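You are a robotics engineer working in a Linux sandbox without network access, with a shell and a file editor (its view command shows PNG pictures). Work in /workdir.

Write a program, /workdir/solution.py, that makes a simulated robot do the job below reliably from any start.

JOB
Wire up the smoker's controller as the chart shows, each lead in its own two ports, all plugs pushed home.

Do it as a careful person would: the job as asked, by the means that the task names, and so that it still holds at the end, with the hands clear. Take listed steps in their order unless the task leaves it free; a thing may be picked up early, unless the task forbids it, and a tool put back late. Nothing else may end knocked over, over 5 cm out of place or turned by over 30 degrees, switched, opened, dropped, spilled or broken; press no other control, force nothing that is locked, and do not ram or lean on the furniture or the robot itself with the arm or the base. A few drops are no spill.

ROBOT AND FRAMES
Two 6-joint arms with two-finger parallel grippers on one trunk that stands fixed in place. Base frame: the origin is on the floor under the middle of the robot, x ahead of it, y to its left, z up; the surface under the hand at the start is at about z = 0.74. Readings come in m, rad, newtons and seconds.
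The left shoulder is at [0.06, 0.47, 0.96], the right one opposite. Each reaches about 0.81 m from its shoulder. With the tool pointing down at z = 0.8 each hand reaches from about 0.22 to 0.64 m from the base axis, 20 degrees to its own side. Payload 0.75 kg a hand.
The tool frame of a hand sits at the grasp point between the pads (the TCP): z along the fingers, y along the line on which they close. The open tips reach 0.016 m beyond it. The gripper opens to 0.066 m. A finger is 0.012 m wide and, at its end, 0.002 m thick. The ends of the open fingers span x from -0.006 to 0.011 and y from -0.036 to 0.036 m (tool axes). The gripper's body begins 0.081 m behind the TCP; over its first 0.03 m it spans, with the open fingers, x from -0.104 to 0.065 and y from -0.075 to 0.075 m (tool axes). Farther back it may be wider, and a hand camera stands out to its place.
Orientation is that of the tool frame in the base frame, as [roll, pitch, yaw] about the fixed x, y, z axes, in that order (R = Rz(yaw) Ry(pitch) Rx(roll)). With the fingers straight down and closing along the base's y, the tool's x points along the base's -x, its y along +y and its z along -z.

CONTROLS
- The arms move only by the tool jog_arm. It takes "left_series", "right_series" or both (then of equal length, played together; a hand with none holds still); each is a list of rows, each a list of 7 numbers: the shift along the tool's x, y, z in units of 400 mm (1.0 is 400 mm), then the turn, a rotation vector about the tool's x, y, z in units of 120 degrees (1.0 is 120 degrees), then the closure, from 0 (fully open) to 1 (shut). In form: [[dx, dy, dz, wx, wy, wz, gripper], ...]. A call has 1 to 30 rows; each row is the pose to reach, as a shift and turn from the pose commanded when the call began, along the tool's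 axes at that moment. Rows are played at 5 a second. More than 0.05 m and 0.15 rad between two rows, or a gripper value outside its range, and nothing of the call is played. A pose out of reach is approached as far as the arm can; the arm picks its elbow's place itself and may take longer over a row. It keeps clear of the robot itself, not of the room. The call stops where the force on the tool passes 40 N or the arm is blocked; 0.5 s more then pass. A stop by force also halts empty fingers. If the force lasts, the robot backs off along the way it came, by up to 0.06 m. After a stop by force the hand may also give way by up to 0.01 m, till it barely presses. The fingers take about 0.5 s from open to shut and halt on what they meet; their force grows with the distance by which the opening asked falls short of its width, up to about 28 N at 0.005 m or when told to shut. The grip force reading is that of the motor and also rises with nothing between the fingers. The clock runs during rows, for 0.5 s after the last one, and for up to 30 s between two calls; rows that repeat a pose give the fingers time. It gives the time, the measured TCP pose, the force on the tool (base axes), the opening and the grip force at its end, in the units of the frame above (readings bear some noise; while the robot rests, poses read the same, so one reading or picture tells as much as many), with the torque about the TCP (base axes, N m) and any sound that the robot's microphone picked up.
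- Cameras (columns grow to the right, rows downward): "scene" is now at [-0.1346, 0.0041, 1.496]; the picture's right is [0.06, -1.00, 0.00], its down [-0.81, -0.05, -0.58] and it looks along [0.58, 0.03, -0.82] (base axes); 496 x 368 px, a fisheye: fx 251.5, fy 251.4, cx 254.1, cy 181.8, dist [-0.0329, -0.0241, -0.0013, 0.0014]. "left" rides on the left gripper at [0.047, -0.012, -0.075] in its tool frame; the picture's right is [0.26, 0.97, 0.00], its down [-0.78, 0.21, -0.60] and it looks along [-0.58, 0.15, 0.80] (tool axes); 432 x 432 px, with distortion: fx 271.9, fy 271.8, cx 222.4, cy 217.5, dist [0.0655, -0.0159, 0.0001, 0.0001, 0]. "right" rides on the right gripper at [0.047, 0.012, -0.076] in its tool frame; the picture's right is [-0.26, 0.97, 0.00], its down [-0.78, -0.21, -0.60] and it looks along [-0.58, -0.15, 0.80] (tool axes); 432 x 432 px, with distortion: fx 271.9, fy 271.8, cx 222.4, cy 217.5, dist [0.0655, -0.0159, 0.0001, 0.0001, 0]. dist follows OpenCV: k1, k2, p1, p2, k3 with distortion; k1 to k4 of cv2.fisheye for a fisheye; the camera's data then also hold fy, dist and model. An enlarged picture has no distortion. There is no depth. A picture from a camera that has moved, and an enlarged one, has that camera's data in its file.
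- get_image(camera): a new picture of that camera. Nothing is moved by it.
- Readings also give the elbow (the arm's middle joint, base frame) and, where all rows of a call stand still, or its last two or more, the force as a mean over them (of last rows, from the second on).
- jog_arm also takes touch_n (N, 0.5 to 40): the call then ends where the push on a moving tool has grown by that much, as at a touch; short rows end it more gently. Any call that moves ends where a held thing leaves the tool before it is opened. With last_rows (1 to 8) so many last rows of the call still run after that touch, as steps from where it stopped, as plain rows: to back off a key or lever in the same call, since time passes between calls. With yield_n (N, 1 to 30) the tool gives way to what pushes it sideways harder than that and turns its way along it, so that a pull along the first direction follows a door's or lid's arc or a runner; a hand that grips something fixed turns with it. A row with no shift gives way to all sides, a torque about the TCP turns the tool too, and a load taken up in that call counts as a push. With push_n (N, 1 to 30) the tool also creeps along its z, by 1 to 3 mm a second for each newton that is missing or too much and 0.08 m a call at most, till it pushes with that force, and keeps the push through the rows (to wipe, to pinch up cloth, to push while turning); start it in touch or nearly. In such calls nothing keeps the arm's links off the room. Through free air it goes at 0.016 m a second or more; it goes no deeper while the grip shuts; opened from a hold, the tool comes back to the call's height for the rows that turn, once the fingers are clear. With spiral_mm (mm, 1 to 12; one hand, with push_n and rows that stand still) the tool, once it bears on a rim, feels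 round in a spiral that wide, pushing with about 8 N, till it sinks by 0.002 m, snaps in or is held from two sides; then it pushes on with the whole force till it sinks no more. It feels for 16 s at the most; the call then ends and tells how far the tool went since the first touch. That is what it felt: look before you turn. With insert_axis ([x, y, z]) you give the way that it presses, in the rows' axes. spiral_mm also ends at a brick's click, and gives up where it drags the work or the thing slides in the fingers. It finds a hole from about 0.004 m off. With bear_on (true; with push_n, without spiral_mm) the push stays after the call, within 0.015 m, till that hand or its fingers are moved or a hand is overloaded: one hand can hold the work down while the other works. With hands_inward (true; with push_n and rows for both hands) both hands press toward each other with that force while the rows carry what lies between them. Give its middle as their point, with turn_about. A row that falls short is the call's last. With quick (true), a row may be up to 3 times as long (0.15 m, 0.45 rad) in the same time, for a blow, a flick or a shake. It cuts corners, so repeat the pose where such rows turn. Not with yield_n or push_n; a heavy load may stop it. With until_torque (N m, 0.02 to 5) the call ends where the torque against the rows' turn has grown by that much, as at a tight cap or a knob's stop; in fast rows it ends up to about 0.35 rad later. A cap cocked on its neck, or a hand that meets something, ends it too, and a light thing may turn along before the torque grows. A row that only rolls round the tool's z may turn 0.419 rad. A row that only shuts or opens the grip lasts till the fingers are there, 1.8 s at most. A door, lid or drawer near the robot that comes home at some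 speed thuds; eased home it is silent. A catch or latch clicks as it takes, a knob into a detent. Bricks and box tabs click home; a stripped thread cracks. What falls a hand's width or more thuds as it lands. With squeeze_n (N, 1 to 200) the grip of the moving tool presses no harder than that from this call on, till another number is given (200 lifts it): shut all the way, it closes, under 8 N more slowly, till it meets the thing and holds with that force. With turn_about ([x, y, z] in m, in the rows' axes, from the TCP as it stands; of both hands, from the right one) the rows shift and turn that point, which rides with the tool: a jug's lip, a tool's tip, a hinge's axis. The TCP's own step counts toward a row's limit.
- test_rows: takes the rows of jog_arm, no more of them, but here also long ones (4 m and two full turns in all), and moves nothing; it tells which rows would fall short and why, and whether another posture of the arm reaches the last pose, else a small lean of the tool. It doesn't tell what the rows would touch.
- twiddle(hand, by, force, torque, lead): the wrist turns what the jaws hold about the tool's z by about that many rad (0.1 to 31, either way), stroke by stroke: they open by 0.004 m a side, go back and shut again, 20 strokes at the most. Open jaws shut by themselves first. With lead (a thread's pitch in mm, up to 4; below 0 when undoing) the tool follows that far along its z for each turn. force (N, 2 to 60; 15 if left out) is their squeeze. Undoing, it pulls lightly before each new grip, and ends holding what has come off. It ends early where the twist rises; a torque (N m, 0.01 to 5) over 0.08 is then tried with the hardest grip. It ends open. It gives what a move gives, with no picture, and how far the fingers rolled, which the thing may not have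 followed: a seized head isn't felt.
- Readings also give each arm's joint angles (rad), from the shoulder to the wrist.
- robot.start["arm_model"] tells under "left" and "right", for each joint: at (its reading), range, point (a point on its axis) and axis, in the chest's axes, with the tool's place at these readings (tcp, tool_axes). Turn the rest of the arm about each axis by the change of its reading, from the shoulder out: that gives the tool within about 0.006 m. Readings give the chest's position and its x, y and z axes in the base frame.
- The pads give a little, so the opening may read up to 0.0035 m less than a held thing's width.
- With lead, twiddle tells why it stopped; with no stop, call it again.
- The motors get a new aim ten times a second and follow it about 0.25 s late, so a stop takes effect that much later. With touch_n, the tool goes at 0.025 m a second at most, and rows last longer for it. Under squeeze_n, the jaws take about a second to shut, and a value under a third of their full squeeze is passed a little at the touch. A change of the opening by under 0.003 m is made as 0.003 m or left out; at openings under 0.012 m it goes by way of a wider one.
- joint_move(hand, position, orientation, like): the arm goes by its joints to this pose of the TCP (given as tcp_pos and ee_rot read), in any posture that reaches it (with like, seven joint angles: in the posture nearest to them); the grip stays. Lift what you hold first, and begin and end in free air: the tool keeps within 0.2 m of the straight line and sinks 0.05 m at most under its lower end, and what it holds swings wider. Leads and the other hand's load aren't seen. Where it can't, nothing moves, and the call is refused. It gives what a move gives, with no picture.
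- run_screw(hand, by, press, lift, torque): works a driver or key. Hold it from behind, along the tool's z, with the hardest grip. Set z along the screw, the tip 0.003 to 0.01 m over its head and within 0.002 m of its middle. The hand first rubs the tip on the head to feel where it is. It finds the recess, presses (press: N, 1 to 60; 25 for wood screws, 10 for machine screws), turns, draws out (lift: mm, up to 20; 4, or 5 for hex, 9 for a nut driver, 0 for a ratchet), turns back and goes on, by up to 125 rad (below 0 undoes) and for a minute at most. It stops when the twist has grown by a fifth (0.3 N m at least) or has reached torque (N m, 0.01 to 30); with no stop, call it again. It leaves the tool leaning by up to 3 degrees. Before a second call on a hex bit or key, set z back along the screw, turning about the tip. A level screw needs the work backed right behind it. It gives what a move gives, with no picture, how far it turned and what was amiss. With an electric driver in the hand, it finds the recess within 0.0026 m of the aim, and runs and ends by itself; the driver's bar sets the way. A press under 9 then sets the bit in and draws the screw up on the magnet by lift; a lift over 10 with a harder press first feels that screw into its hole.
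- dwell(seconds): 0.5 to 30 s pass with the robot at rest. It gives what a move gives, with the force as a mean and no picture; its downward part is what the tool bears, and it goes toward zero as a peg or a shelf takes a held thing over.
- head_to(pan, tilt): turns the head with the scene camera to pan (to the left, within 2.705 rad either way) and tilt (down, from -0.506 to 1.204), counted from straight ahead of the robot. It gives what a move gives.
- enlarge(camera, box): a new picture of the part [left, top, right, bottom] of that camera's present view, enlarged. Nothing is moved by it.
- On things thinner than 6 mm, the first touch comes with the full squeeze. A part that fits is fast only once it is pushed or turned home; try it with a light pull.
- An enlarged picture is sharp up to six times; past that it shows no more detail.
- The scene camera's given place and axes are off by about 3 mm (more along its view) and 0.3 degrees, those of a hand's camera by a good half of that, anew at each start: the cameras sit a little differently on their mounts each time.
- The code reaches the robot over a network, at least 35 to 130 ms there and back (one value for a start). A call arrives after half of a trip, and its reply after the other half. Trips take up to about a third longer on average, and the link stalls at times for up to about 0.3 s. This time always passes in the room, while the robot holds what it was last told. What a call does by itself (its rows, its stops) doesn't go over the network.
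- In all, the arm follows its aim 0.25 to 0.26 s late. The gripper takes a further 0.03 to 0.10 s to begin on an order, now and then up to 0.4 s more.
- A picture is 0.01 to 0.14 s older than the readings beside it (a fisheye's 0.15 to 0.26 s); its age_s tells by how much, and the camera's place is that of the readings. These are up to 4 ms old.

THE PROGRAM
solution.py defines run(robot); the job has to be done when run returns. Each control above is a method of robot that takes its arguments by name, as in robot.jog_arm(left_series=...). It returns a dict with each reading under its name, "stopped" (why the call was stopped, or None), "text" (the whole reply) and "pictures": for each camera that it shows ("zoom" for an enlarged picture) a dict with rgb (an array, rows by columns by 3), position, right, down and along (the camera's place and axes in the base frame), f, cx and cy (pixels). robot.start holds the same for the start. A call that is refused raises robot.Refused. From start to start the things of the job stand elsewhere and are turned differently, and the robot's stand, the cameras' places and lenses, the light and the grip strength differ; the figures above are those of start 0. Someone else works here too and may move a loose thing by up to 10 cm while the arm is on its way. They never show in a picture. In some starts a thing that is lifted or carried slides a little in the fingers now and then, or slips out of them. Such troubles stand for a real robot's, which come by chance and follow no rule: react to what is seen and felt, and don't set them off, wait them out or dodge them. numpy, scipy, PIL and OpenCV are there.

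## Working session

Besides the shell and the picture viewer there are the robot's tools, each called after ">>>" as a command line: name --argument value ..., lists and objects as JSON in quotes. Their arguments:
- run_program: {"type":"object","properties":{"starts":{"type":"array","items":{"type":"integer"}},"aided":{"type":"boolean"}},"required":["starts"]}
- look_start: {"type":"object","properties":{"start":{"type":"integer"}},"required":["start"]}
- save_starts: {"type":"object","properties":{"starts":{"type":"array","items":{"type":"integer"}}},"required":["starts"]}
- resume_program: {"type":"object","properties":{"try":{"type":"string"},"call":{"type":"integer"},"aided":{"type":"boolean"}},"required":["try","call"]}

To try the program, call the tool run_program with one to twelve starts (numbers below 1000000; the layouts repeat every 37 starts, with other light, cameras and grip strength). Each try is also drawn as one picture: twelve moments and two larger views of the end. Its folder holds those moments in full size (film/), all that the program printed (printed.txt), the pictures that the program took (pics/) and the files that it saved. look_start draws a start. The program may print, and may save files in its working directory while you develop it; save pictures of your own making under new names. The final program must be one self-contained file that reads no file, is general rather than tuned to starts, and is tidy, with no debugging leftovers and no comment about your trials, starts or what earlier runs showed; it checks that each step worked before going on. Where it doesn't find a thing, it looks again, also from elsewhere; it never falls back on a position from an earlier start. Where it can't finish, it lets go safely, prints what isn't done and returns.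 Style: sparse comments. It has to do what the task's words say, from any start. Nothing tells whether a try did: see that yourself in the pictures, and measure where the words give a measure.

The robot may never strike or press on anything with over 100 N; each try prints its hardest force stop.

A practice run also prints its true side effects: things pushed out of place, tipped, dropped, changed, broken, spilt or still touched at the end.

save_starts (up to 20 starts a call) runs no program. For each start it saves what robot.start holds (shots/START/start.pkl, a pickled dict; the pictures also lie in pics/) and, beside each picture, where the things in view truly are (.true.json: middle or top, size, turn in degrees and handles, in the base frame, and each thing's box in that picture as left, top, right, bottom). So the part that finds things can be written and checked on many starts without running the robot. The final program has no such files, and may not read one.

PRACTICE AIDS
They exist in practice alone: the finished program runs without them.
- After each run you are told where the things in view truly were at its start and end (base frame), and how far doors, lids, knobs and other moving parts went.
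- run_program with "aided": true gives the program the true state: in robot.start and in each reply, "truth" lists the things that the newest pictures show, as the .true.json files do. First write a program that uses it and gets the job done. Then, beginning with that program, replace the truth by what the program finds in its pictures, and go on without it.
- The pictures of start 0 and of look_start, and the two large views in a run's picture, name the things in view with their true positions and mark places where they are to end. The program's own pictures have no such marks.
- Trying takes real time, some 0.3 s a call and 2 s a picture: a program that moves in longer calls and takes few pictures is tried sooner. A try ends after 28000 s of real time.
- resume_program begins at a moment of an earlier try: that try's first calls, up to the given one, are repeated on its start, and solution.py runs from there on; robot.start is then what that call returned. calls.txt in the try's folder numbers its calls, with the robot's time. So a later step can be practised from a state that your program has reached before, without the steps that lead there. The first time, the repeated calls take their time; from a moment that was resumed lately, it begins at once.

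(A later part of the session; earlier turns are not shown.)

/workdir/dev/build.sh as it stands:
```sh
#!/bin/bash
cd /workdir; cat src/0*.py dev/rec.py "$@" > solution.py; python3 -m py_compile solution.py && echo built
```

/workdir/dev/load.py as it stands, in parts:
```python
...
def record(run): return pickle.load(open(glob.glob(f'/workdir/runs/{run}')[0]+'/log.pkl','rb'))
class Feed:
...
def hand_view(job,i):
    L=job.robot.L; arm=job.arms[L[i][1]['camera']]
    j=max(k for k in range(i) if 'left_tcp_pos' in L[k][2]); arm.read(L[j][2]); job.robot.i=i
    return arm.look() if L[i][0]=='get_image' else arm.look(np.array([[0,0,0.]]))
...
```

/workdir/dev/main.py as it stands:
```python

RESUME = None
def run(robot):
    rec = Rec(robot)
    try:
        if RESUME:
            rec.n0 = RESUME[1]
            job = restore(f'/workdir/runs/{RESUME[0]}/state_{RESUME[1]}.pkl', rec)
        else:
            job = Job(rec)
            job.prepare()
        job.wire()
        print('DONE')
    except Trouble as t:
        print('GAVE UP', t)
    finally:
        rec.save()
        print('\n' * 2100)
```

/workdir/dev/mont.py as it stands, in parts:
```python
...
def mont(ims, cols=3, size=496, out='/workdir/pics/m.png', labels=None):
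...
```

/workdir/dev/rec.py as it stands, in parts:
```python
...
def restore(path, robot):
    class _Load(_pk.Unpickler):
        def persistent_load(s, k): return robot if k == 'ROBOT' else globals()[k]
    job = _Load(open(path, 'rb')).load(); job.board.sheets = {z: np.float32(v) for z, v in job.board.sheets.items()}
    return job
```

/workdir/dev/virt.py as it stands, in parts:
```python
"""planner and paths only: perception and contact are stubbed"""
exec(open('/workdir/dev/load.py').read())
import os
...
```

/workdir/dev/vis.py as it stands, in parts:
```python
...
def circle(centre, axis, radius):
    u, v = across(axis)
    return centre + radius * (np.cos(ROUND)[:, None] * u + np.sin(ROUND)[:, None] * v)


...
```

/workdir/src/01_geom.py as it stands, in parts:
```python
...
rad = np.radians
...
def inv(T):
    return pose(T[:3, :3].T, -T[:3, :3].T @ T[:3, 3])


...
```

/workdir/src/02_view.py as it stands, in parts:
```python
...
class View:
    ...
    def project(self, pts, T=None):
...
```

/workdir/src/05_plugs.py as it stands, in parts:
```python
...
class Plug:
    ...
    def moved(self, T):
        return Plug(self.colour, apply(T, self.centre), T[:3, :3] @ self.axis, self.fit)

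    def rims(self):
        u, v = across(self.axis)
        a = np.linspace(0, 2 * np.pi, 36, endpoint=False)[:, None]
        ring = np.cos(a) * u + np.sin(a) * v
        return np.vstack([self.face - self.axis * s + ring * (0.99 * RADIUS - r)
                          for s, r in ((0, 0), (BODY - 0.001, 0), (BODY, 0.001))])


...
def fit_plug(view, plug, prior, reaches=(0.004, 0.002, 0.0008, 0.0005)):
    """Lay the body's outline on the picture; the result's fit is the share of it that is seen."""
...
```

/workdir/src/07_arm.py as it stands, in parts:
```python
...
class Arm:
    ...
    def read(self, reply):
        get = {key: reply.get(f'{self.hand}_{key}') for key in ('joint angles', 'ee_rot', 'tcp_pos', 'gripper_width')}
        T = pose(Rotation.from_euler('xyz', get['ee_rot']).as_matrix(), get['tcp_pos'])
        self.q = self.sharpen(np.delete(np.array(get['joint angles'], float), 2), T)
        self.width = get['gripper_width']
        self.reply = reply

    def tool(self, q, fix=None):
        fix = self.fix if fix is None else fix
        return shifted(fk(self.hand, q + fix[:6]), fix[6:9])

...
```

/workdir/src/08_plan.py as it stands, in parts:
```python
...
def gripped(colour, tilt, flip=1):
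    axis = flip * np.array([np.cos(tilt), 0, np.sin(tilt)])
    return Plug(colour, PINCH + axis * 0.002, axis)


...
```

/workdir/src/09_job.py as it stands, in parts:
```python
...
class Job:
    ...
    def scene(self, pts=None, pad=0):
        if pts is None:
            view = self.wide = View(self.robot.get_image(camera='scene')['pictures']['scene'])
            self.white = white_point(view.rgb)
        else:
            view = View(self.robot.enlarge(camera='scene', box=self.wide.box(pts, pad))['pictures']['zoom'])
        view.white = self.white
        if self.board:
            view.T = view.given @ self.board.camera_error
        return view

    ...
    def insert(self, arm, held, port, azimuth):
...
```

```bash
cd /workdir; sed -i '/^AHEAD/{n;d}' src/09_job.py; cat > dev/sum.sh <<'E'
#!/bin/bash
# short account of runs
for d in /workdir/runs/$1_start${2:-*}; do echo "== $(basename $d)"; python3 - $d <<'P'
import sys,re
out=''
for l in open(sys.argv[1]+'/printed.txt'):
    l=l.rstrip(); w=l.split()
    if not w: continue
    if w[0]=='MOVE':
        m=re.match(r'MOVE (\d+) (\w)\w+ (\w\w\w)\w* \[(.*?)\] port (\w+) \[(.*?)\] (\S+) ?(\w*)',l)
        xy=[float(x) for x in m[4].split()]; a=[round(float(x)) for x in m[6].split()]
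        out+=f'\n{m[1]} {m[2]} {m[3]} {xy[0]:.2f},{xy[1]:.2f} p{m[5]} {a} {"flip" if m[7]=="-1" else ""}{m[8]}'.replace(', ',' ')
    elif w[0]=='dab': out+='.'
    elif w[0]=='ring' and float(w[1])<0.55: out+='?'
    elif w[0]=='lay': out+=' L'+w[4]
    elif w[0]=='seated': out+=f" {w[1][0]}{float(re.findall(r'\[(.*?)\]',l)[0].split()[2]):.1f}"
    elif w[0] in('Trying','GAVE','DONE','Traceback') or 'Error' in w[0]: out+=' !'+l.replace('Trying again: the ','')[:70]
    elif w[0]=='inspect': last=l
print(out.strip())
P
done
E
chmod +x dev/sum.sh; python3 --version; sed -i "s/out+=f\" {w\[1\]\[0\]}{float(re.findall(r'\\\\\[(.\*?)\\\\\]',l)\[0\].split()\[2\]):.1f}\"/out+=' '+w[1][0]+'%.1f'%float(l.split('[')[1].split(']')[0].split()[2])/" dev/sum.sh; grep seated dev/sum.sh; dev/build.sh dev/main.py; python3 -m pyflakes solution.py 2>&1 | head
```

```text
Python 3.13.15
    elif w[0]=='seated': out+=' '+w[1][0]+'%.1f'%float(l.split('[')[1].split(']')[0].split()[2])
built
python3.13: No module named pyflakes
```

>>> run_program --starts '[0,2,5,7,9,11]'

```text
start 0: the program ran to its end; ended at 1048 s after 742 calls; force stops 0; side effects: none; picture: runs/020_start0/film.png
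truly, at the start (base frame, m): red lead middle [0.466, 0.259, 0.748]; red plug middle [0.433, 0.097, 0.747], turned 165.0 degrees; orange lead middle [0.439, -0.231, 0.743]; orange plug middle [0.442, -0.065, 0.747], turned 9.0 degrees; orange plug middle [0.435, -0.396, 0.747], turned 2.0 degrees; purple lead middle [0.316, 0.189, 0.743]; purple plug middle [0.335, 0.354, 0.747], turned 3.0 degrees; purple plug middle [0.296, 0.025, 0.747], turned -4.0 degrees; yellow lead middle [0.413, 0.101, 0.743]; yellow plug middle [0.432, 0.268, 0.747], turned 3.0 degrees; yellow plug middle [0.395, -0.066, 0.747], turned -3.0 degrees; green lead middle [0.316, -0.326, 0.745]; green plug middle [0.294, -0.158, 0.747], turned 5.0 degrees; green plug middle [0.33, -0.495, 0.747], turned -177.0 degrees; blue lead middle [0.321, -0.226, 0.75]; blue plug middle [0.327, -0.059, 0.747], turned -4.0 degrees
truly, at the end (base frame, m): red lead middle [0.513, 0.154, 0.837]; red plug middle [0.516, 0.014, 0.815], turned -34.0 degrees; orange lead middle [0.474, 0.141, 0.845]; orange plug middle [0.514, 0.047, 0.817], turned 14.0 degrees; purple lead middle [0.514, 0.046, 0.827]; purple plug middle [0.504, 0.12, 0.798], turned -158.0 degrees; yellow lead middle [0.546, -0.106, 0.841]; yellow plug middle [0.504, -0.2, 0.795], turned 155.0 degrees; yellow plug middle [0.516, -0.023, 0.812], turned 156.0 degrees; green lead middle [0.498, -0.225, 0.848]; green plug middle [0.503, -0.275, 0.795], turned -32.0 degrees; blue lead middle [0.511, -0.21, 0.842]; blue plug middle [0.517, -0.095, 0.815], turned 145.0 degrees; blue plug middle [0.503, -0.348, 0.798], turned -113.0 degrees
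  push 7 [-0.9 -0.2 9. ] [4.3 6. 8.7] 
  push 11 [-1.4 -0.  4.3] [ 4.9 6.1 15.9] 
  push 15 [-1.8938 -0.0578 -0.3088] [ 4.9 5.8 21.1] snap
 stands 0.725 [ 2.3 -0. -3.3]
 seated True [ 0.4 -0. -3.9] [ 0.0086 0.0088 -0.9999]
MARK 736 t 1045
inspect 2:0.51/0.0 9:0.77/-1.3 0:0.64/0.1 7:0.87/0.2 6:0.87/-0.1 1:0.86/-0.0 8:0.87/-0.6 3:0.86/0.3 10:0.69/2.0 5:0.80/0.3 4:0.70/-0.4 11:0.82/-0.7
survey
DONE

start 2: the program ran to its end; ended at 696 s after 504 calls; force stops 1, the hardest at 40 N; side effects: wc yellow lead a is still touched; wc yellow lead is still touched; picture: runs/020_start2/film.png
truly, at the start (base frame, m): red lead middle [0.355, 0.235, 0.743]; red plug middle [0.355, 0.401, 0.747], turned 4.0 degrees; red plug middle [0.355, 0.069, 0.747], turned 6.0 degrees; orange lead middle [0.458, -0.281, 0.744]; orange plug middle [0.411, -0.122, 0.748], turned -150.0 degrees; purple lead middle [0.414, 0.349, 0.743]; purple plug middle [0.401, 0.514, 0.747], turned 14.0 degrees; purple plug middle [0.426, 0.184, 0.747], turned 8.0 degrees; yellow lead middle [0.456, 0.254, 0.743]; yellow plug middle [0.449, 0.422, 0.747], turned 0.0 degrees; yellow plug middle [0.438, 0.086, 0.747], turned 0.0 degrees; green lead middle [0.298, -0.167, 0.743]; green plug middle [0.314, -0.334, 0.747], turned 12.0 degrees; blue lead middle [0.404, -0.213, 0.743]; blue plug middle [0.449, -0.054, 0.747], turned -11.0 degrees; blue plug middle [0.359, -0.373, 0.747], turned -3.0 degrees
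truly, at the end (base frame, m): red lead middle [0.506, 0.197, 0.841]; red plug middle [0.503, 0.319, 0.797], turned -155.0 degrees; purple lead middle [0.505, 0.102, 0.83]; purple plug middle [0.515, -0.008, 0.814], turned -55.0 degrees; yellow lead middle [0.472, -0.097, 0.925]; yellow plug middle [0.404, -0.231, 0.998], turned 126.0 degrees; yellow plug middle [0.515, 0.024, 0.813], turned 149.0 degrees; green lead middle [0.502, -0.177, 0.839]; blue lead middle [0.506, -0.18, 0.842]; blue plug middle [0.516, -0.044, 0.815], turned 133.0 degrees; wiring chart middle [0.745, 0.0, 0.873], turned -93.0 degrees
 7 0.3563 [-1.5749 -0.1709 -1.38 ] [3.3 1.6] 0.0136
 stands 0.4562 [7.1 0.1 1.7]
  push 7 [ -4.5 -4.8 -12.7] [0.4 3.7 4.1] 
 stands 0. [-0.038 -0.9274 -0.0308]
Trying again: the yellow plug is not seen in its port.
GAVE UP the right arm stopped in row 12 (right hand): the force on the tool passed its limit at 40 N (the readings are from after the stop); the commanded pose is now the measured one

start 5: the program ran to its end; ended at 892 s after 666 calls; force stops 0; side effects: none; picture: runs/020_start5/film.png
truly, at the start (base frame, m): red lead middle [0.361, 0.234, 0.743]; red plug middle [0.342, 0.399, 0.747], turned 11.0 degrees; red plug middle [0.38, 0.07, 0.747], turned 13.0 degrees; orange lead middle [0.456, -0.303, 0.743]; orange plug middle [0.43, -0.137, 0.747], turned 16.0 degrees; purple lead middle [0.279, 0.161, 0.743]; purple plug middle [0.288, 0.327, 0.747], turned 7.0 degrees; yellow lead middle [0.429, 0.132, 0.743]; yellow plug middle [0.398, 0.297, 0.747], turned 21.0 degrees; yellow plug middle [0.461, -0.033, 0.747], turned 14.0 degrees; green lead middle [0.273, -0.311, 0.743]; green plug middle [0.286, -0.479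, 0.747], turned 12.0 degrees; blue lead middle [0.374, -0.176, 0.743]; blue plug middle [0.408, -0.014, 0.747], turned -10.0 degrees; blue plug middle [0.338, -0.338, 0.747], turned 143.0 degrees
truly, at the end (base frame, m): red lead middle [0.514, 0.15, 0.836]; red plug middle [0.517, 0.014, 0.815], turned 56.0 degrees; orange lead middle [0.501, 0.14, 0.836]; purple lead middle [0.507, 0.05, 0.826]; yellow lead middle [0.529, -0.118, 0.883]; yellow plug middle [0.516, -0.023, 0.812], turned -17.0 degrees; yellow plug middle [0.503, -0.2, 0.795], turned 140.0 degrees; green lead middle [0.554, -0.197, 0.845]; green plug middle [0.503, -0.275, 0.795], turned 146.0 degrees; blue lead middle [0.511, -0.23, 0.84]; blue plug middle [0.516, -0.094, 0.815], turned 120.0 degrees; blue plug middle [0.503, -0.348, 0.798], turned 159.0 degrees
5] [-0.3 0.3 10.2] 
  push 11 [-1.1 0.8 3.3] [ 5.2 -4.7 13.7] 
  push 15 [-1.0652 0.9486 1.2785] [ 12. -16.4 20.5] snap
 stands 0.675 [ 0.5727 -0.8993 -0.5436]
 seated True [-0.4233 0.1086 0.8612] [ 0.0086 -0.0276 -0.9996]
MARK 660 t 890
inspect 0:0.73/0.2 7:0.72/1.0 5:0.65/1.3 10:0.77/-0.7 2:0.60/0.0 9:0.84/-0.3 4:0.84/0.2 11:0.82/-0.0 8:0.87/-0.3 3:0.79/-0.1 1:0.73/-0.4 6:0.64/-0.4
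survey
DONE

start 7: the program ran to its end; ended at 993 s after 722 calls; force stops 0; side effects: none; picture: runs/020_start7/film.png
truly, at the start (base frame, m): red lead middle [0.375, 0.205, 0.743]; red plug middle [0.368, 0.37, 0.747], turned 6.0 degrees; red plug middle [0.38, 0.039, 0.747], turned 9.0 degrees; orange lead middle [0.387, -0.323, 0.743]; orange plug middle [0.358, -0.156, 0.747], turned 13.0 degrees; orange plug middle [0.421, -0.486, 0.747], turned -174.0 degrees; purple lead middle [0.26, 0.216, 0.743]; purple plug middle [0.259, 0.382, 0.747], turned 10.0 degrees; purple plug middle [0.262, 0.05, 0.747], turned 4.0 degrees; yellow lead middle [0.309, 0.129, 0.743]; yellow plug middle [0.329, 0.296, 0.747], turned 3.0 degrees; yellow plug middle [0.288, -0.037, 0.747], turned -4.0 degrees; green lead middle [0.225, -0.363, 0.743]; green plug middle [0.24, -0.531, 0.747], turned 12.0 degrees; blue lead middle [0.26, -0.201, 0.743]; blue plug middle [0.225, -0.039, 0.747], turned 14.0 degrees
truly, at the end (base frame, m): red lead middle [0.461, 0.102, 0.835]; red plug middle [0.466, -0.036, 0.815], turned 14.0 degrees; orange lead middle [0.503, 0.081, 0.845]; orange plug middle [0.465, -0.002, 0.815], turned 28.0 degrees; purple lead middle [0.485, -0.011, 0.874]; yellow lead middle [0.471, -0.177, 0.833]; yellow plug middle [0.453, -0.25, 0.795], turned 164.0 degrees; green lead middle [0.45, -0.272, 0.827]; green plug middle [0.453, -0.325, 0.795], turned 147.0 degrees; blue lead middle [0.466, -0.281, 0.84]; blue plug middle [0.454, -0.397, 0.798], turned 153.0 degrees
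 1.373 ] [ 0.7 1.3 25.1] 
  push 19 [-1.0888 -0.2911 -0.571 ] [ 0.9 -2.7 27. ] 
  push 24 [-3.4 -1.1 -8.1] [ 7.9 3.5 26.1] snap
 stands 0.8688 [ 0.6 -0.1 -5.7]
 seated True [ 0.2475 0.1445 -0.5563] [-0.0059 0.0162 -0.9999]
MARK 716 t 990
inspect 5:0.71/1.0 10:0.79/-0.3 8:0.82/0.1 3:0.82/-0.7 0:0.84/0.6 7:0.86/0.2 6:0.87/-0.7 1:0.82/-0.4 2:0.76/0.2 9:0.85/-0.4 4:0.40/-0.9 11:0.81/-0.3
survey
DONE

start 9: the program ran to its end; ended at 669 s after 499 calls; force stops 0; side effects: none; picture: runs/020_start9/film.png
truly, at the start (base frame, m): red lead middle [0.354, 0.153, 0.743]; red plug middle [0.373, 0.318, 0.747], turned -3.0 degrees; red plug middle [0.334, -0.011, 0.747], turned 0.0 degrees; orange lead middle [0.448, -0.258, 0.744]; orange plug middle [0.466, -0.092, 0.747], turned 0.0 degrees; orange plug middle [0.456, -0.423, 0.747], turned 157.0 degrees; purple lead middle [0.304, 0.211, 0.743]; purple plug middle [0.336, 0.373, 0.747], turned -1.0 degrees; yellow lead middle [0.42, 0.231, 0.743]; yellow plug middle [0.427, 0.399, 0.747], turned 8.0 degrees; yellow plug middle [0.413, 0.063, 0.747], turned 1.0 degrees; green lead middle [0.298, -0.262, 0.743]; green plug middle [0.292, -0.094, 0.747], turned 6.0 degrees; green plug middle [0.302, -0.43, 0.747], turned 9.0 degrees; blue lead middle [0.444, -0.344, 0.743]; blue plug middle [0.459, -0.179, 0.747], turned -3.0 degrees
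truly, at the end (base frame, m): red lead middle [0.513, 0.145, 0.844]; red plug middle [0.503, 0.269, 0.797], turned -160.0 degrees; orange lead middle [0.528, 0.141, 0.882]; orange plug middle [0.503, 0.195, 0.797], turned 42.0 degrees; purple lead middle [0.545, 0.039, 0.83]; yellow lead middle [0.532, -0.121, 0.881]; yellow plug middle [0.503, -0.2, 0.795], turned 138.0 degrees; green lead middle [0.502, -0.225, 0.839]; green plug middle [0.503, -0.275, 0.795], turned -36.0 degrees; blue lead middle [0.504, -0.231, 0.841]; blue plug middle [0.503, -0.348, 0.798], turned 159.0 degrees
] [ 0.2766 0.1474 -0.888 ]
  push 7 [-0.2 0.2 4.7] [ 0.8 -0.8 12.4] 
  push 11 [-0.3896 0.3089 -0.2638] [ 8. -4. 13.5] snap
 stands 0.8875 [-0.243 -0.2514 0.1085]
 seated True [-0.6274 -0.0861 -0.0587] [-0.0029 0.001 -1.  ]
MARK 493 t 666
inspect 4:0.67/-2.7 11:0.82/-0.3 2:0.77/0.2 9:0.84/-0.6 0:0.78/0.2 7:0.86/0.2 8:0.87/-0.2 3:0.79/-0.2 5:0.64/0.8 10:0.84/-1.0 6:0.86/0.0 1:0.84/0.3
survey
DONE

start 11: the program ran to its end; ended at 858 s after 600 calls; force stops 0; side effects: none; picture: runs/020_start11/film.png
truly, at the start (base frame, m): red lead middle [0.422, 0.119, 0.744]; red plug middle [0.417, 0.284, 0.747], turned 2.0 degrees; red plug middle [0.426, -0.047, 0.748], turned -163.0 degrees; orange lead middle [0.492, -0.284, 0.743]; orange plug middle [0.419, -0.431, 0.747], turned 129.0 degrees; purple lead middle [0.337, 0.138, 0.743]; purple plug middle [0.326, 0.303, 0.747], turned 14.0 degrees; purple plug middle [0.348, -0.028, 0.747], turned 7.0 degrees; yellow lead middle [0.443, 0.027, 0.743]; yellow plug middle [0.495, 0.186, 0.747], turned -11.0 degrees; yellow plug middle [0.39, -0.132, 0.747], turned -14.0 degrees; green lead middle [0.337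, -0.313, 0.743]; green plug middle [0.324, -0.146, 0.747], turned 8.0 degrees; green plug middle [0.348, -0.481, 0.747], turned 11.0 degrees; blue lead middle [0.5, -0.383, 0.745]; blue plug middle [0.48, -0.22, 0.748], turned 3.0 degrees
truly, at the end (base frame, m): red lead middle [0.564, 0.05, 0.84]; red plug middle [0.566, -0.087, 0.815], turned 23.0 degrees; orange lead middle [0.549, 0.041, 0.836]; orange plug middle [0.567, -0.053, 0.815], turned -67.0 degrees; purple lead middle [0.564, -0.084, 0.845]; yellow lead middle [0.554, -0.224, 0.83]; yellow plug middle [0.566, -0.123, 0.812], turned -148.0 degrees; yellow plug middle [0.553, -0.3, 0.795], turned 145.0 degrees; green lead middle [0.578, -0.283, 0.879]; green plug middle [0.553, -0.375, 0.795], turned -135.0 degrees; blue lead middle [0.559, -0.325, 0.851]; blue plug middle [0.553, -0.45, 0.797], turned -20.0 degrees
[ 0.4257 -0.0859 -1.1254]
  push 7 [0.6 0.1 4.8] [-2.3 5.6 11.4] 
  push 11 [ 0.7947 -0.5572 -0.3645] [-5.3 4.6 20.5] snap
 stands 0.8625 [-0.4339 0.5294 0.205 ]
 seated True [ 0.5951 -0.4293 0.2339] [-0.0016 0.0042 -1.  ]
MARK 594 t 855
inspect 0:0.79/0.1 7:0.71/0.0 4:0.76/-0.1 11:0.76/0.1 5:0.78/0.1 10:0.67/-0.5 3:0.64/-0.2 8:0.61/-0.2 2:0.72/-0.6 9:0.88/-0.5 1:0.66/-0.6 6:0.85/0.6
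survey
DONE
```

```bash
cd /workdir; dev/sum.sh 020
```

```text
== 020_start0
63 l pur 0.30,0.03 p2 [40 0 30 -30]  L0.17.. T-0.3
104 l pur 0.31,0.27 p9 [32 0 -30 0] . T-4.7
139 l red 0.52,0.43 p0 [32 -15 20 -40]  L0.17. T0.3
181 l red 0.34,0.31 p7 [32 15 -10 0] . T-4.3
215 r ora 0.44,-0.40 p6 [32 0 20 -40]  L0.17. T2.4
251 l ora 0.52,0.05 p1 [40 0 40 -20] UNPLUG L0.17. T0.1
286 l ora 0.26,0.26 p6 [40 0 0 0] . T2.1
322 l yel 0.40,-0.06 p8 [40 15 -10 50]  L0.13. T-5.7
358 r yel 0.52,-0.02 p3 [40 0 -10 50] UNPLUG !right arm stopped in row 4 (right hand): the arm was blocked; the comm
379 r yel 0.52,-0.02 p8 [40 0 -10 50] UNPLUG L0.17. T-5.1
417 r yel 0.45,-0.20 pNone [-20 0 0 0]  !right arm does not reach there.
431 r yel 0.45,-0.20 pNone [20 -15 0 0] flip !right wrist would have to swing round.
441 r yel 0.45,-0.20 pNone [0 -30 0 0] flip !right arm does not reach there.
451 r yel 0.45,-0.20 pNone [40 15 0 0] flip !yellow plug cannot be taken that way.
461 r yel 0.52,-0.02 p8 [40 0 -10 50] UNPLUG !right arm stopped in row 4 (right hand): the arm was blocked; the comm
482 r yel 0.45,-0.20 pNone [-20 0 0 0]  !right arm does not reach there.
496 l yel 0.52,-0.02 p8 [40 -10 -10 50] UNPLUG L0.09. T-6.0
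533 r yel 0.43,-0.13 pNone [0 0 0 0] 
556 r yel 0.35,0.00 p3 [40 -15 0 0] . T-0.2
590 r blu 0.33,-0.06 p10 [40 0 60 -10]  L0.17. T-1.2
630 r blu 0.32,-0.07 p5 [24 0 -20 0] . T0.1
666 r gre 0.31,-0.10 p4 [32 0 -40 20]  L0.17. T-0.2
701 r gre 0.30,-0.34 p11 [32 0 0 0] .. T-3.9 !DONE
== 020_start11
60 l red 0.42,0.28 p0 [40 0 20 -40]  L0.17. F2.1
108 l red 0.55,0.17 p0 [40 0 20 -40] UNPLUG L0.17.. T0.1
150 l red 0.47,0.27 p7 [32 15 -40 0] . T0.1
186 r gre 0.35,-0.48 p4 [40 0 40 -20]  L0.17. T-0.0
224 r gre 0.33,-0.26 p11 [40 0 0 0] . T-0.3
262 r blu 0.48,-0.22 p5 [32 -15 -20 40]  L0.17. T-0.8
300 r blu 0.32,-0.50 p10 [40 0 0 0] . T-0.1
338 r yel 0.39,-0.13 p3 [24 0 -40 20]  L0.17. T-0.5
376 r yel 0.34,-0.36 p8 [40 0 0 0] . T0.1
413 l pur 0.33,0.30 p2 [40 0 -20 40]  L0.17... T-0.1
464 r pur 0.37,-0.13 p9 [24 0 0 0] . T-0.7
501 r ora 0.42,-0.43 pNone [0 0 0 0] 
527 l ora 0.36,-0.06 p1 [40 0 20 -40]  L0.17. T-0.2
565 l ora 0.41,0.23 p6 [32 0 -30 0] . T0.2 !DONE
== 020_start2
63 l red 0.36,0.07 p0 [40 0 30 -30]  L0.17. T-0.1
98 l red 0.31,0.47 p7 [40 0 0 0] . T0.1
135 l pur 0.41,0.51 p2 [40 0 40 -20]  L0.17. T-0.1
172 l pur 0.35,0.26 p9 [24 0 -10 0] . T-2.1
208 r gre 0.29,-0.01 p4 [40 0 -50 10]  L0.17. T-1.7
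243 r gre 0.29,-0.29 p11 [40 0 0 0] . T-0.8
279 r blu 0.36,-0.38 p5 [40 0 -20 40]  L0.17. T-1.0
314 r blu 0.35,-0.44 p10 [32 0 0 0] . T0.5
351 l yel 0.45,0.08 p8 [24 0 -20 30]  L0.17.. T-1.6
396 r yel 0.44,-0.07 pNone [-20 0 0 0]  !right arm does not reach there.
412 r yel 0.44,-0.07 pNone [20 -15 0 0] flip
435 r yel 0.32,-0.05 p3 [24 -15 0 0] ?.... !yellow plug is not seen in its port. !GAVE UP the right arm stopped in row 12 (right hand): the force on the
== 020_start5
63 l red 0.35,0.40 p0 [40 0 20 -40]  L0.17. T0.6
97 l red 0.37,0.45 p7 [40 0 -10 0] .. T0.0
139 r blu 0.34,-0.34 p5 [40 0 -20 40]  L0.17.. T0.2
182 r blu 0.35,-0.48 p10 [32 0 0 0] . T0.0
218 l pur 0.29,0.33 p2 [40 0 30 -30]  L0.17. T-0.7
255 l pur 0.35,0.19 p9 [24 0 -30 0] . T-0.1
293 r gre 0.29,-0.48 p4 [40 0 -40 20]  L0.17. T0.1
329 r gre 0.34,-0.33 p11 [32 15 0 0] ... T-0.5
379 l yel 0.44,0.30 p8 [32 0 -20 40]  L0.17. T-3.4
419 r yel 0.38,-0.23 p3 [24 15 0 0] .. T-0.0
461 r ora 0.51,-0.46 pNone [0 0 0 0] 
486 l ora 0.44,0.26 p1 [40 0 40 -20]  L0.17... T0.2
537 l ora 0.36,0.27 p6 [40 0 0 0] . T4.8
575 l ora 0.52,0.05 p6 [40 0 0 0] UNPLUG??.. T2.8
623 l ora 0.52,0.05 p6 [40 0 0 0] UNPLUG????. T0.9 !DONE
== 020_start7
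63 r blu 0.30,-0.36 p5 [40 0 -20 40]  L0.17. T-0.4
99 r blu 0.29,-0.42 p10 [32 -15 0 0] . T0.3
134 l yel 0.33,0.30 p8 [40 0 -30 30]  L0.17. T-0.2
168 r yel 0.29,-0.22 p3 [32 15 0 0] .. T-0.1
211 l red 0.37,0.37 p0 [40 0 10 -50]  L0.17.. T0.2
253 l red 0.29,0.33 p7 [32 0 -10 0] . T0.3
289 r ora 0.36,-0.15 p6 [32 0 20 -40]  L0.17. T-4.7
324 l ora 0.36,0.21 p1 [32 -30 0 0] . T-0.3
358 l pur 0.26,0.05 p2 [40 -30 -20 40]  L0.17. T0.2
394 r pur 0.39,-0.02 pNone [0 0 0 0] flip
420 r pur 0.32,-0.06 pNone [-20 0 0 0] flip !purple plug is not in plain view.
433 r pur 0.32,-0.06 pNone [0 15 0 0] 
458 r pur 0.32,-0.07 p9 [24 45 0 0]  !purple plug has moved.
473 r pur 0.32,-0.07 pNone [0 15 0 0] 
497 r pur 0.35,-0.12 p9 [24 45 0 0]  !purple plug has moved.
510 r pur 0.35,-0.12 pNone [0 0 0 0] 
534 l pur 0.32,-0.06 p9 [24 45 -20 0] ... T-3.1
586 r gre 0.24,-0.53 pNone [40 15 0 0] flip
611 r gre 0.35,-0.30 p4 [40 0 -40 20]  L0.17. T-0.4
647 r gre 0.35,-0.39 pNone [0 0 0 0] 
670 r gre 0.30,-0.21 p11 [40 0 0 0] . T-0.6 !DONE
== 020_start9
63 r gre 0.29,-0.10 p4 [40 0 -40 20]  L0.17. T-0.5
100 r gre 0.29,-0.36 p11 [40 0 0 0] . T-0.4
134 l pur 0.33,0.38 p2 [40 0 30 -20]  L0.17. T-1.0
171 l pur 0.38,0.16 p9 [24 -15 -30 0] . T-0.1
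208 l red 0.33,-0.01 p0 [40 0 20 -40]  L0.17. T0.1
242 l red 0.30,0.41 p7 [40 0 0 0] . T0.1
278 l yel 0.43,0.40 p8 [32 0 -20 40]  L0.17. T-4.3
314 r yel 0.38,-0.22 p3 [32 30 0 0] . T0.4
353 r blu 0.43,-0.51 p5 [40 15 -20 40]  L0.17. T-0.0
391 r blu 0.36,-0.39 p10 [40 -15 0 0] . T0.9
427 r ora 0.46,-0.45 p6 [32 0 20 -40]  L0.17. T-3.1
464 l ora 0.31,0.18 p1 [32 0 0 0] . T-0.1 !DONE
```

```bash
cd /workdir; cat > dev/pick.py <<'E'
"""pick.py cols size run:idx,idx run:idx ... (idx may be 'bN' = last hand picture before call N)"""
import sys,pickle,glob,cv2,numpy as np
sys.path.insert(0,'/workdir/dev'); from mont import mont
ims,lab=[],[]
for a in sys.argv[3:]:
    run,sel=a.split(':'); r,s=run.split('_'); L=pickle.load(open(f'/workdir/runs/{r}_start{s}/log.pkl','rb'))
    for t in sel.split(','):
        if t[0]=='b': idx=[max(i for i in range(1,min(int(t[1:]),len(L))) if L[i][2]['pictures'] and L[i][1]['camera']!='scene')]
        elif t[0]=='s': idx=[i for i in range(1,min(int(t[1:-1])+1,len(L))) if L[i][2]['pictures'] and L[i][1]['camera']=='scene'][-3:]; idx=[idx['lmr'.index(t[-1])]]
        elif '-' in t: x,y=map(int,t.split('-')); idx=[i for i in range(x,min(y+1,len(L))) if L[i][2]['pictures'] and L[i][1]['camera']!='scene']
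        else: idx=[int(t)]
        for i in idx: ims.append((255*(cv2.imdecode(list(L[i][2]['pictures'].values())[0]['rgb'],1)[...,::-1]/255.)**0.8).astype(np.uint8)); lab.append(f'{s}:{i}')
mont(ims,int(sys.argv[1]),int(sys.argv[2]),labels=lab); print(len(ims))
E
python3 dev/pick.py 4 300 020_0:b139,b251,b322,b358 020_5:b575,b623,b700 020_11:b108; cp pics/m.png pics/m1.png; python3 dev/pick.py 4 300 020_2:s435m,450-510; grep -v '^$' runs/020_start2/printed.txt | sed -n '/MOVE 435/,$p' | cut -c1-110
```

```text
8
11
MOVE 435 right yellow [ 0.3209 -0.048 ] port 3 [ 24. -15.  0.  0.] 1 
 sight 2 0.917 0.8875 [ 0.3221 -0.0476 0.7474] [-0.9812 -0.1926 -0.0109]
 sight 2 0.9236 0.8875 [ 0.3219 -0.0477 0.7477] [-0.9811 -0.1936 -0.0074]
 sight 3 0.9252 0.8875 [ 0.322 -0.0473 0.7474] [-0.9812 -0.1928 -0.0085]
 down [ 24. -15.] 0.0372 [-1.1903 -1.5899 -1.3447] [14.4 16.5 -6.7]
 in hand 7 0.6 [3.4 0.1 8.9] [ 1.7 15.3] 0.0136
 bring 0.13 0.5 34
 in hand 4 0.5062 [4.1 0.4 8.1] [ 2.3 12.7] 0.0136
 ring 0.5073 [29.6 2.9 -6.3]
 ring 0.9622 [ 0.7251 0.468 -0.6561]
 ring 0.7401 [-0.7842 0.5372 -0.3853]
 in hand 1 0.5312 [4.2 0.5 7.7] [ 2.8 11.6] 0.0136
 dab [0. 0.] [ 0.1 0.3 -2.6]
  push 7 [ 0.5 0.2 11.2] [ 3.2 4.5 12.8] 
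  push 11 [ 0.4 -0. 11.2] [ 2.3 1.2 19.8] 
 dab [-0.5 -0.5] [ 0.4 -2. -2.6]
  push 7 [ 1.1 -1.9 11.2] [ 5.5 4.2 12.1] 
  push 11 [ 1.3 -1.9 11.1] [ 0.6 4.5 18.5] 
 ring 0.5681 [-1.615  0.9719 0.0771]
 in hand 1 0.525 [4.1 0.5 7.5] [ 3. 10.7] 0.0136
 dab [-0.5 0. ] [ 0.3 1.7 -3.1]
  push 7 [ 1.1 1.4 10.7] [ 0.8 3. 14.4] 
  push 11 [ 1.  1.4 10.6] [-2.8 -5.1 21.5] 
  push 15 [ 0.6 1.2 10.3] [-7.2 -5.8 28. ] 
 dab [-0.5 -0.5] [-0.9 -0.4 -2.2]
  push 7 [-0.1 0.1 10.2] [ 1.4 0.5 15. ] 
  push 11 [-0.3 -0.2 9.9] [-0.9 -2.5 19.9] 
  push 15 [-0.8 -0.3 9.4] [-0.8 0. 25. ] 
  push 19 [-6.2 -0.3 1. ] [-7.2 -0.1 23.6] 
  push 24 [-8.5 -1.4 -7.9] [ 4.3 1.5 32.3] 
 in hand 7 0.3563 [-1.5749 -0.1709 -1.38 ] [3.3 1.6] 0.0136
 stands 0.4562 [7.1 0.1 1.7]
  push 7 [ -4.5 -4.8 -12.7] [0.4 3.7 4.1] 
 stands 0. [-0.038 -0.9274 -0.0308]
Trying again: the yellow plug is not seen in its port.
GAVE UP the right arm stopped in row 12 (right hand): the force on the tool passed its limit at 40 N (the read
```

View /workdir/pics/m1.png

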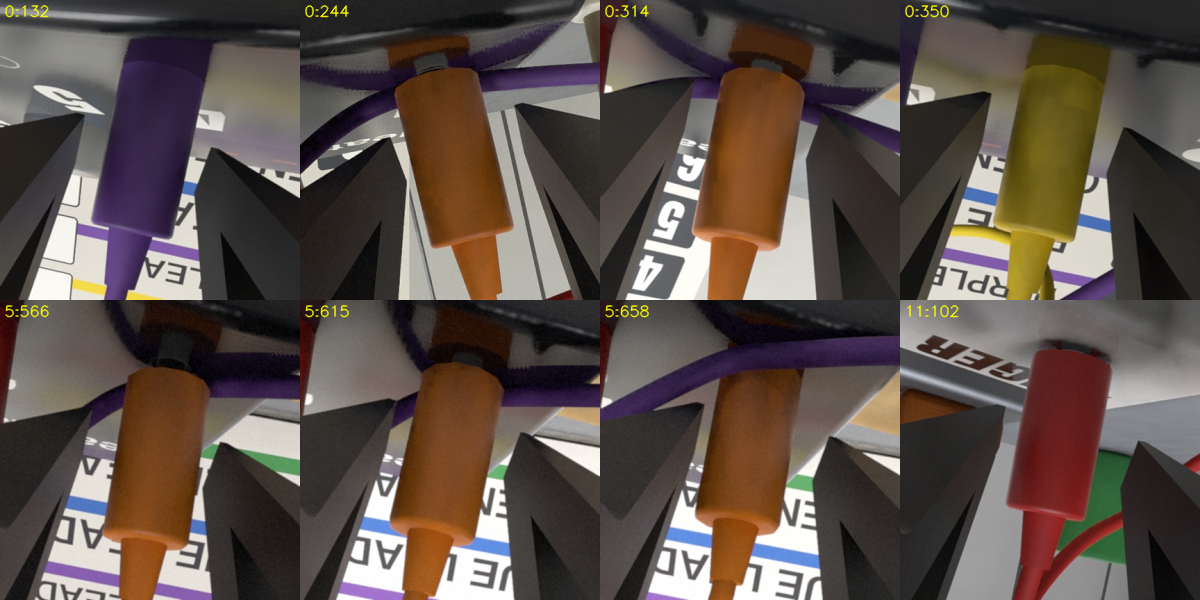

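View /workdir/pics/m.png

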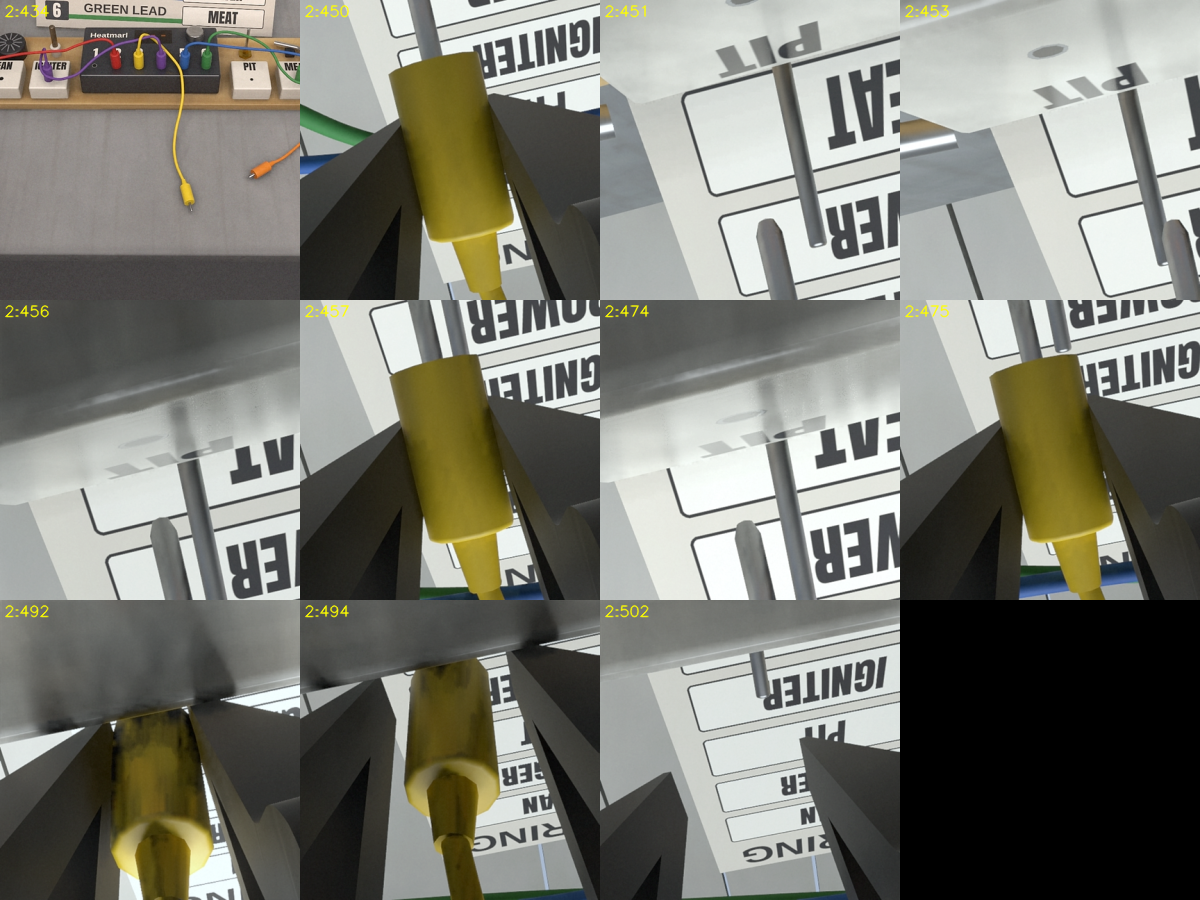

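```bash
cd /workdir; for s in 0 2 5 7 9 11; do grep -A1 "^ down" runs/020_start$s/printed.txt | grep -v "^--" | tr -d '[]' | paste - - | awk '{printf "%s/%s dz%.1f F%.0f -> %.2f x%.1f z%.1f t%.0f | ", $2,$3,$7,$10,$14,$15,$17,$19} NR%3==0{print ""}'; echo; done; grep -v '^$' runs/020_start11/printed.txt | sed -n '/MOVE 60 /,/MARK/p' | tail -16 | cut -c1-110; grep -v '^$' runs/020_start0/printed.txt | sed -n '/MOVE 358 /,/ lay/p'  | grep -v "survey\|inspect" | cut -c1-130
```

```text
40./0. dz-0.3 F7 -> 0.63 x2.2 z12.5 t38 | 32./0. dz0.2 F10 -> 0.63 x3.5 z11.3 t32 | 32./-15. dz-0.1 F4 -> 0.61 x3.7 z12.2 t34 | 
32./15. dz0.5 F7 -> 0.59 x3.1 z10.7 t32 | 32./0. dz-0.8 F5 -> 0.70 x4.0 z10.2 t33 | 40./0. dz0.5 F6 -> 0.57 x-0.5 z9.7 t40 | 
40./0. dz1.4 F4 -> 0.52 x1.2 z12.4 t38 | 0./0. dz0.2 F5 -> 0.63 x4.5 z10.0 t5 | 40./-15. dz-0.8 F6 -> 0.54 x3.6 z12.2 t38 | 
40./0. dz0.8 F7 -> 0.54 x2.6 z10.9 t40 | 24./0. dz-0.4 F3 -> 0.59 x4.0 z10.8 t24 | 32./0. dz-0.4 F7 -> 0.68 x4.9 z10.7 t33 | 
32./0. dz-0.0 F6 -> 0.65 x5.2 z11.6 t32 | 
40./0. dz0.2 F11 -> 0.60 x3.7 z12.0 t39 | 40./0. dz1.5 F24 -> 0.61 x-1.3 z7.9 t38 | 40./0. dz-0.1 F16 -> 0.64 x4.5 z13.0 t40 | 
24./0. dz1.8 F13 -> 0.72 x4.2 z11.5 t24 | 40./0. dz-0.1 F6 -> 0.65 x2.9 z11.3 t38 | 40./0. dz-0.1 F7 -> 0.56 x4.2 z10.9 t39 | 
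40./0. dz0.2 F6 -> 0.70 x3.0 z11.0 t42 | 32./0. dz-0.8 F5 -> 0.59 x4.5 z11.0 t33 | 24./0. dz1.1 F7 -> 0.62 x2.4 z12.6 t27 | 
20./-15. dz-1.1 F4 -> 0.62 x1.7 z7.4 t8 | 24./-15. dz-1.3 F-7 -> 0.60 x3.4 z8.9 t15 | 
40./0. dz0.4 F5 -> 0.61 x3.2 z12.8 t37 | 40./0. dz0.9 F11 -> 0.60 x3.1 z10.7 t42 | 40./0. dz0.2 F10 -> 0.70 x2.6 z13.3 t39 | 
32./0. dz0.7 F9 -> 0.57 x2.2 z10.8 t32 | 40./0. dz-0.5 F5 -> 0.65 x2.4 z11.8 t39 | 24./0. dz0.6 F-5 -> 0.59 x4.9 z11.7 t23 | 
40./0. dz0.1 F13 -> 0.64 x2.6 z12.1 t38 | 32./15. dz0.7 F10 -> 0.75 x3.6 z10.4 t34 | 32./0. dz1.0 F7 -> 0.69 x4.0 z14.3 t32 | 
24./0. dz-1.3 F-7 -> 0.69 x5.2 z11.3 t25 | 0./0. dz-1.0 F5 -> 0.62 x4.1 z9.7 t2 | 40./0. dz0.1 F-7 -> 0.68 x2.6 z12.9 t38 | 
40./0. dz1.4 F-7 -> 0.66 x2.9 z15.6 t39 | 
40./0. dz1.8 F-10 -> 0.68 x2.7 z14.9 t38 | 32./-15. dz1.2 F6 -> 0.59 x3.6 z12.5 t32 | 40./0. dz0.1 F7 -> 0.62 x3.1 z11.7 t38 | 
32./15. dz-0.6 F-6 -> 0.66 x6.7 z12.4 t33 | 40./0. dz-0.4 F5 -> 0.60 x4.3 z11.2 t39 | 32./0. dz1.5 F-7 -> 0.58 x4.2 z13.7 t32 | 
32./0. dz0.4 F6 -> 0.69 x2.5 z11.2 t32 | 32./-15. dz-1.3 F4 -> 0.65 x4.2 z8.5 t32 | 40./-30. dz0.1 F7 -> 0.70 x6.0 z15.7 t39 | 
0./0. dz-0.3 F4 -> 0.64 x-1.4 z10.1 t-2 | 0./15. dz0.2 F-6 -> 0.49 x3.2 z16.0 t3 | 0./15. dz-0.5 F4 -> 0.69 x6.4 z9.3 t8 | 
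0./0. dz0.2 F4 -> 0.69 x5.3 z9.7 t16 | 24./45. dz-2.3 F-6 -> 0.77 x8.8 z7.7 t29 | 40./15. dz-0.5 F7 -> 0.69 x0.8 z8.1 t-37 | 
40./0. dz-0.6 F6 -> 0.64 x4.5 z12.2 t41 | 0./0. dz2.2 F-7 -> 0.70 x6.4 z11.5 t-2 | 40./0. dz-0.2 F6 -> 0.65 x10.4 z17.3 t38 | 

40./0. dz0.7 F15 -> 0.61 x3.3 z12.9 t38 | 40./0. dz1.1 F17 -> 0.59 x4.5 z12.3 t39 | 40./0. dz1.2 F-8 -> 0.71 x3.1 z14.5 t38 | 
24./-15. dz2.8 F-0 -> 0.71 x6.8 z14.3 t29 | 40./0. dz0.6 F6 -> 0.53 x2.0 z13.6 t38 | 40./0. dz1.5 F6 -> 0.59 x1.1 z9.6 t39 | 
32./0. dz-0.1 F5 -> 0.64 x4.1 z11.6 t32 | 32./30. dz-1.0 F4 -> 0.76 x6.3 z12.6 t33 | 40./0. dz-0.5 F9 -> 0.64 x3.2 z11.2 t41 | 
40./-15. dz0.7 F-6 -> 0.57 x5.5 z14.6 t39 | 32./0. dz1.1 F4 -> 0.71 x2.6 z12.9 t32 | 32./0. dz-0.4 F7 -> 0.57 x4.7 z11.4 t33 | 

40./0. dz0.3 F7 -> 0.57 x2.1 z12.5 t38 | 32./0. dz0.7 F6 -> 0.59 x5.1 z12.3 t32 | 40./0. dz-0.1 F9 -> 0.66 x3.2 z13.3 t38 | 
40./0. dz0.7 F8 -> 0.67 x2.2 z11.9 t39 | 32./-15. dz0.3 F-8 -> 0.71 x-0.0 z17.8 t9 | 40./0. dz0.3 F6 -> 0.60 x-1.8 z8.2 t39 | 
24./0. dz0.5 F6 -> 0.72 x3.8 z12.7 t24 | 40./0. dz0.0 F6 -> 0.58 x1.8 z11.2 t40 | 40./0. dz-0.4 F8 -> 0.69 x3.4 z13.7 t38 | 
24./0. dz0.6 F6 -> 0.66 x5.2 z10.7 t23 | 0./0. dz1.1 F-8 -> 0.68 x4.3 z12.0 t1 | 40./0. dz1.0 F6 -> 0.56 x-1.4 z17.6 t36 | 
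32./0. dz0.7 F-5 -> 0.59 x4.8 z13.0 t32 | 
 dab [0. 0.] [ 2.6 0. -0.8]
  push 7 [2. 1. 5.5] [ 4.9 -3.2 13. ] 
  push 11 [2.2 1.1 4.7] [-7.8 8. 23. ] 
  push 15 [2.2 1.1 4.3] [-11.3 10.9 27.7] 
  push 19 [2.1 1.2 3.8] [-2.6 3.1 30.7] 
  push 24 [2.3 1.2 1.4] [-0.1 0.2 35.7] 
 in hand 7 0.5375 [ 0.3 0.7 10. ] [ 0.4 32.4] 0.0136
 stands 0.8875 [-2.2 -1.8 1.1]
  push 7 [-0. -1.  5.2] [ 2.9 -5. 13.6] 
  push 11 [-0.5 -1.  4.6] [-0.1 -0.1 17.6] 
  push 15 [-0.8 -1.6 4.3] [ 2.9 -3.6 23.2] 
  push 19 [-1.2 -1.8 3.9] [-4.5 5. 28.6] 
  push 24 [ -8.9 -1.2 -12.6] [ 7.3 -8.9 23.8] 
 stands 0.8562 [ 0.7 0.7 -3.2]
 seated False [-1.1 -0.6 2.1] [ 0.0275 -0.0081 -0.9996]
MARK 104 t 159
MOVE 358 right yellow [ 0.5204 -0.0201] port 3 [ 40.  0. -10. 50.] 1 UNPLUG
 stands 0.7312 [-0.4 1.  2.5]
 stands 0.7063 [ 0.6499 -0.1209 -0.5513]
 stands 0.7125 [-0.1795 0.2323 -0.015 ]
 pull 8 [ 0.1402 -0.384  0.3266] [ 8.5  8.5 -21.9] 0.0137 
 pull 14 [ 0.4 -0.1 3.1] [ 6.9 11.2 -25.8] 0.0137 
Trying again: the right arm stopped in row 4 (right hand): the arm was blocked; the commanded pose is now the measured one.
MARK 374 t 526
options yel:-7.0 gre:3.8 blu:3.5
MOVE 379 right yellow [ 0.5204 -0.0201] port 8 [ 40.  0. -10. 50.] 1 UNPLUG
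 stands 0.5938 [-0.3 1.7 8.5]
 stands 0.875 [ 1.0012 -0.4952 1.1664]
 stands 0.8875 [ 0.2808 -0.097 -0.0026]
 pull 8 [ 3.6 5.1 30.4] [ 5.1 9.1 -9. ] 0.0137 pop
 in hand 1 0.6062 [ 4.3 0.2 11.2] [ 0.3 37.4] 0.0137
 lay None 30 0 0.17 14 12
```

```bash
cd /workdir; cat > /tmp/a.py <<'E'
exec(open('/workdir/dev/load.py').read())
L=record('020_start2'); job=restore(sorted(glob.glob('runs/020_start2/state_*.pkl'))[0],Feed(L))
for a in job.arms.values(): a.robot=job.robot
arm=job.arms['right']; ims=[];lab=[]
idx=[i for i in range(440,458) if L[i][2]['pictures']]; print(idx)
for i in (idx[-6],450,457):
    v=hand_view(job,i); tool=arm.tool(v.q)
    for t in (12,24):
        g=gripped('yellow',rad(t)); f=fit_plug(v,g.moved(tool),lambda p:np.r_[(p.moved(inv(tool)).centre-g.centre)/0.005,(p.moved(inv(tool)).axis-g.axis)/[.15,.05,.15]])
        h=f.moved(inv(tool)); print(i,t,f.fit,h.centre*1000,np.degrees(np.arcsin(h.axis[1:])))
    im=cv2.resize(v.rgb[...,::-1],None,fx=2,fy=2)
    for p in v.project(f.rims()): cv2.circle(im,tuple(np.int32(p*2+.5)),2,(0,0,255),-1)
    for p in v.dbg: cv2.circle(im,tuple(np.int32(p*2+.5)),2,(255,0,0),-1)
    ims.append(im); lab.append(i)
mont(ims,3,420,labels=lab)
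E
python3 /tmp/a.py
```

```text
[440, 442, 447, 450, 451, 453, 456, 457]
447 12 0.59375 [3.3735 0.154  8.9474] [ 1.8769 14.7142]
447 24 0.59375 [3.0933 0.0765 9.399 ] [ 0.7839 23.561 ]
450 12 0.4875 [4.0843 0.3228 8.2259] [ 2.1337 12.5358]
450 24 0.6 [3.5805 0.1057 9.144 ] [ 0.1855 26.0115]
457 12 0.525 [4.2007 0.401  7.948 ] [ 2.4495 12.7694]
457 24 0.6 [3.5084 0.088  9.2281] [ 0.0282 26.642 ]
```

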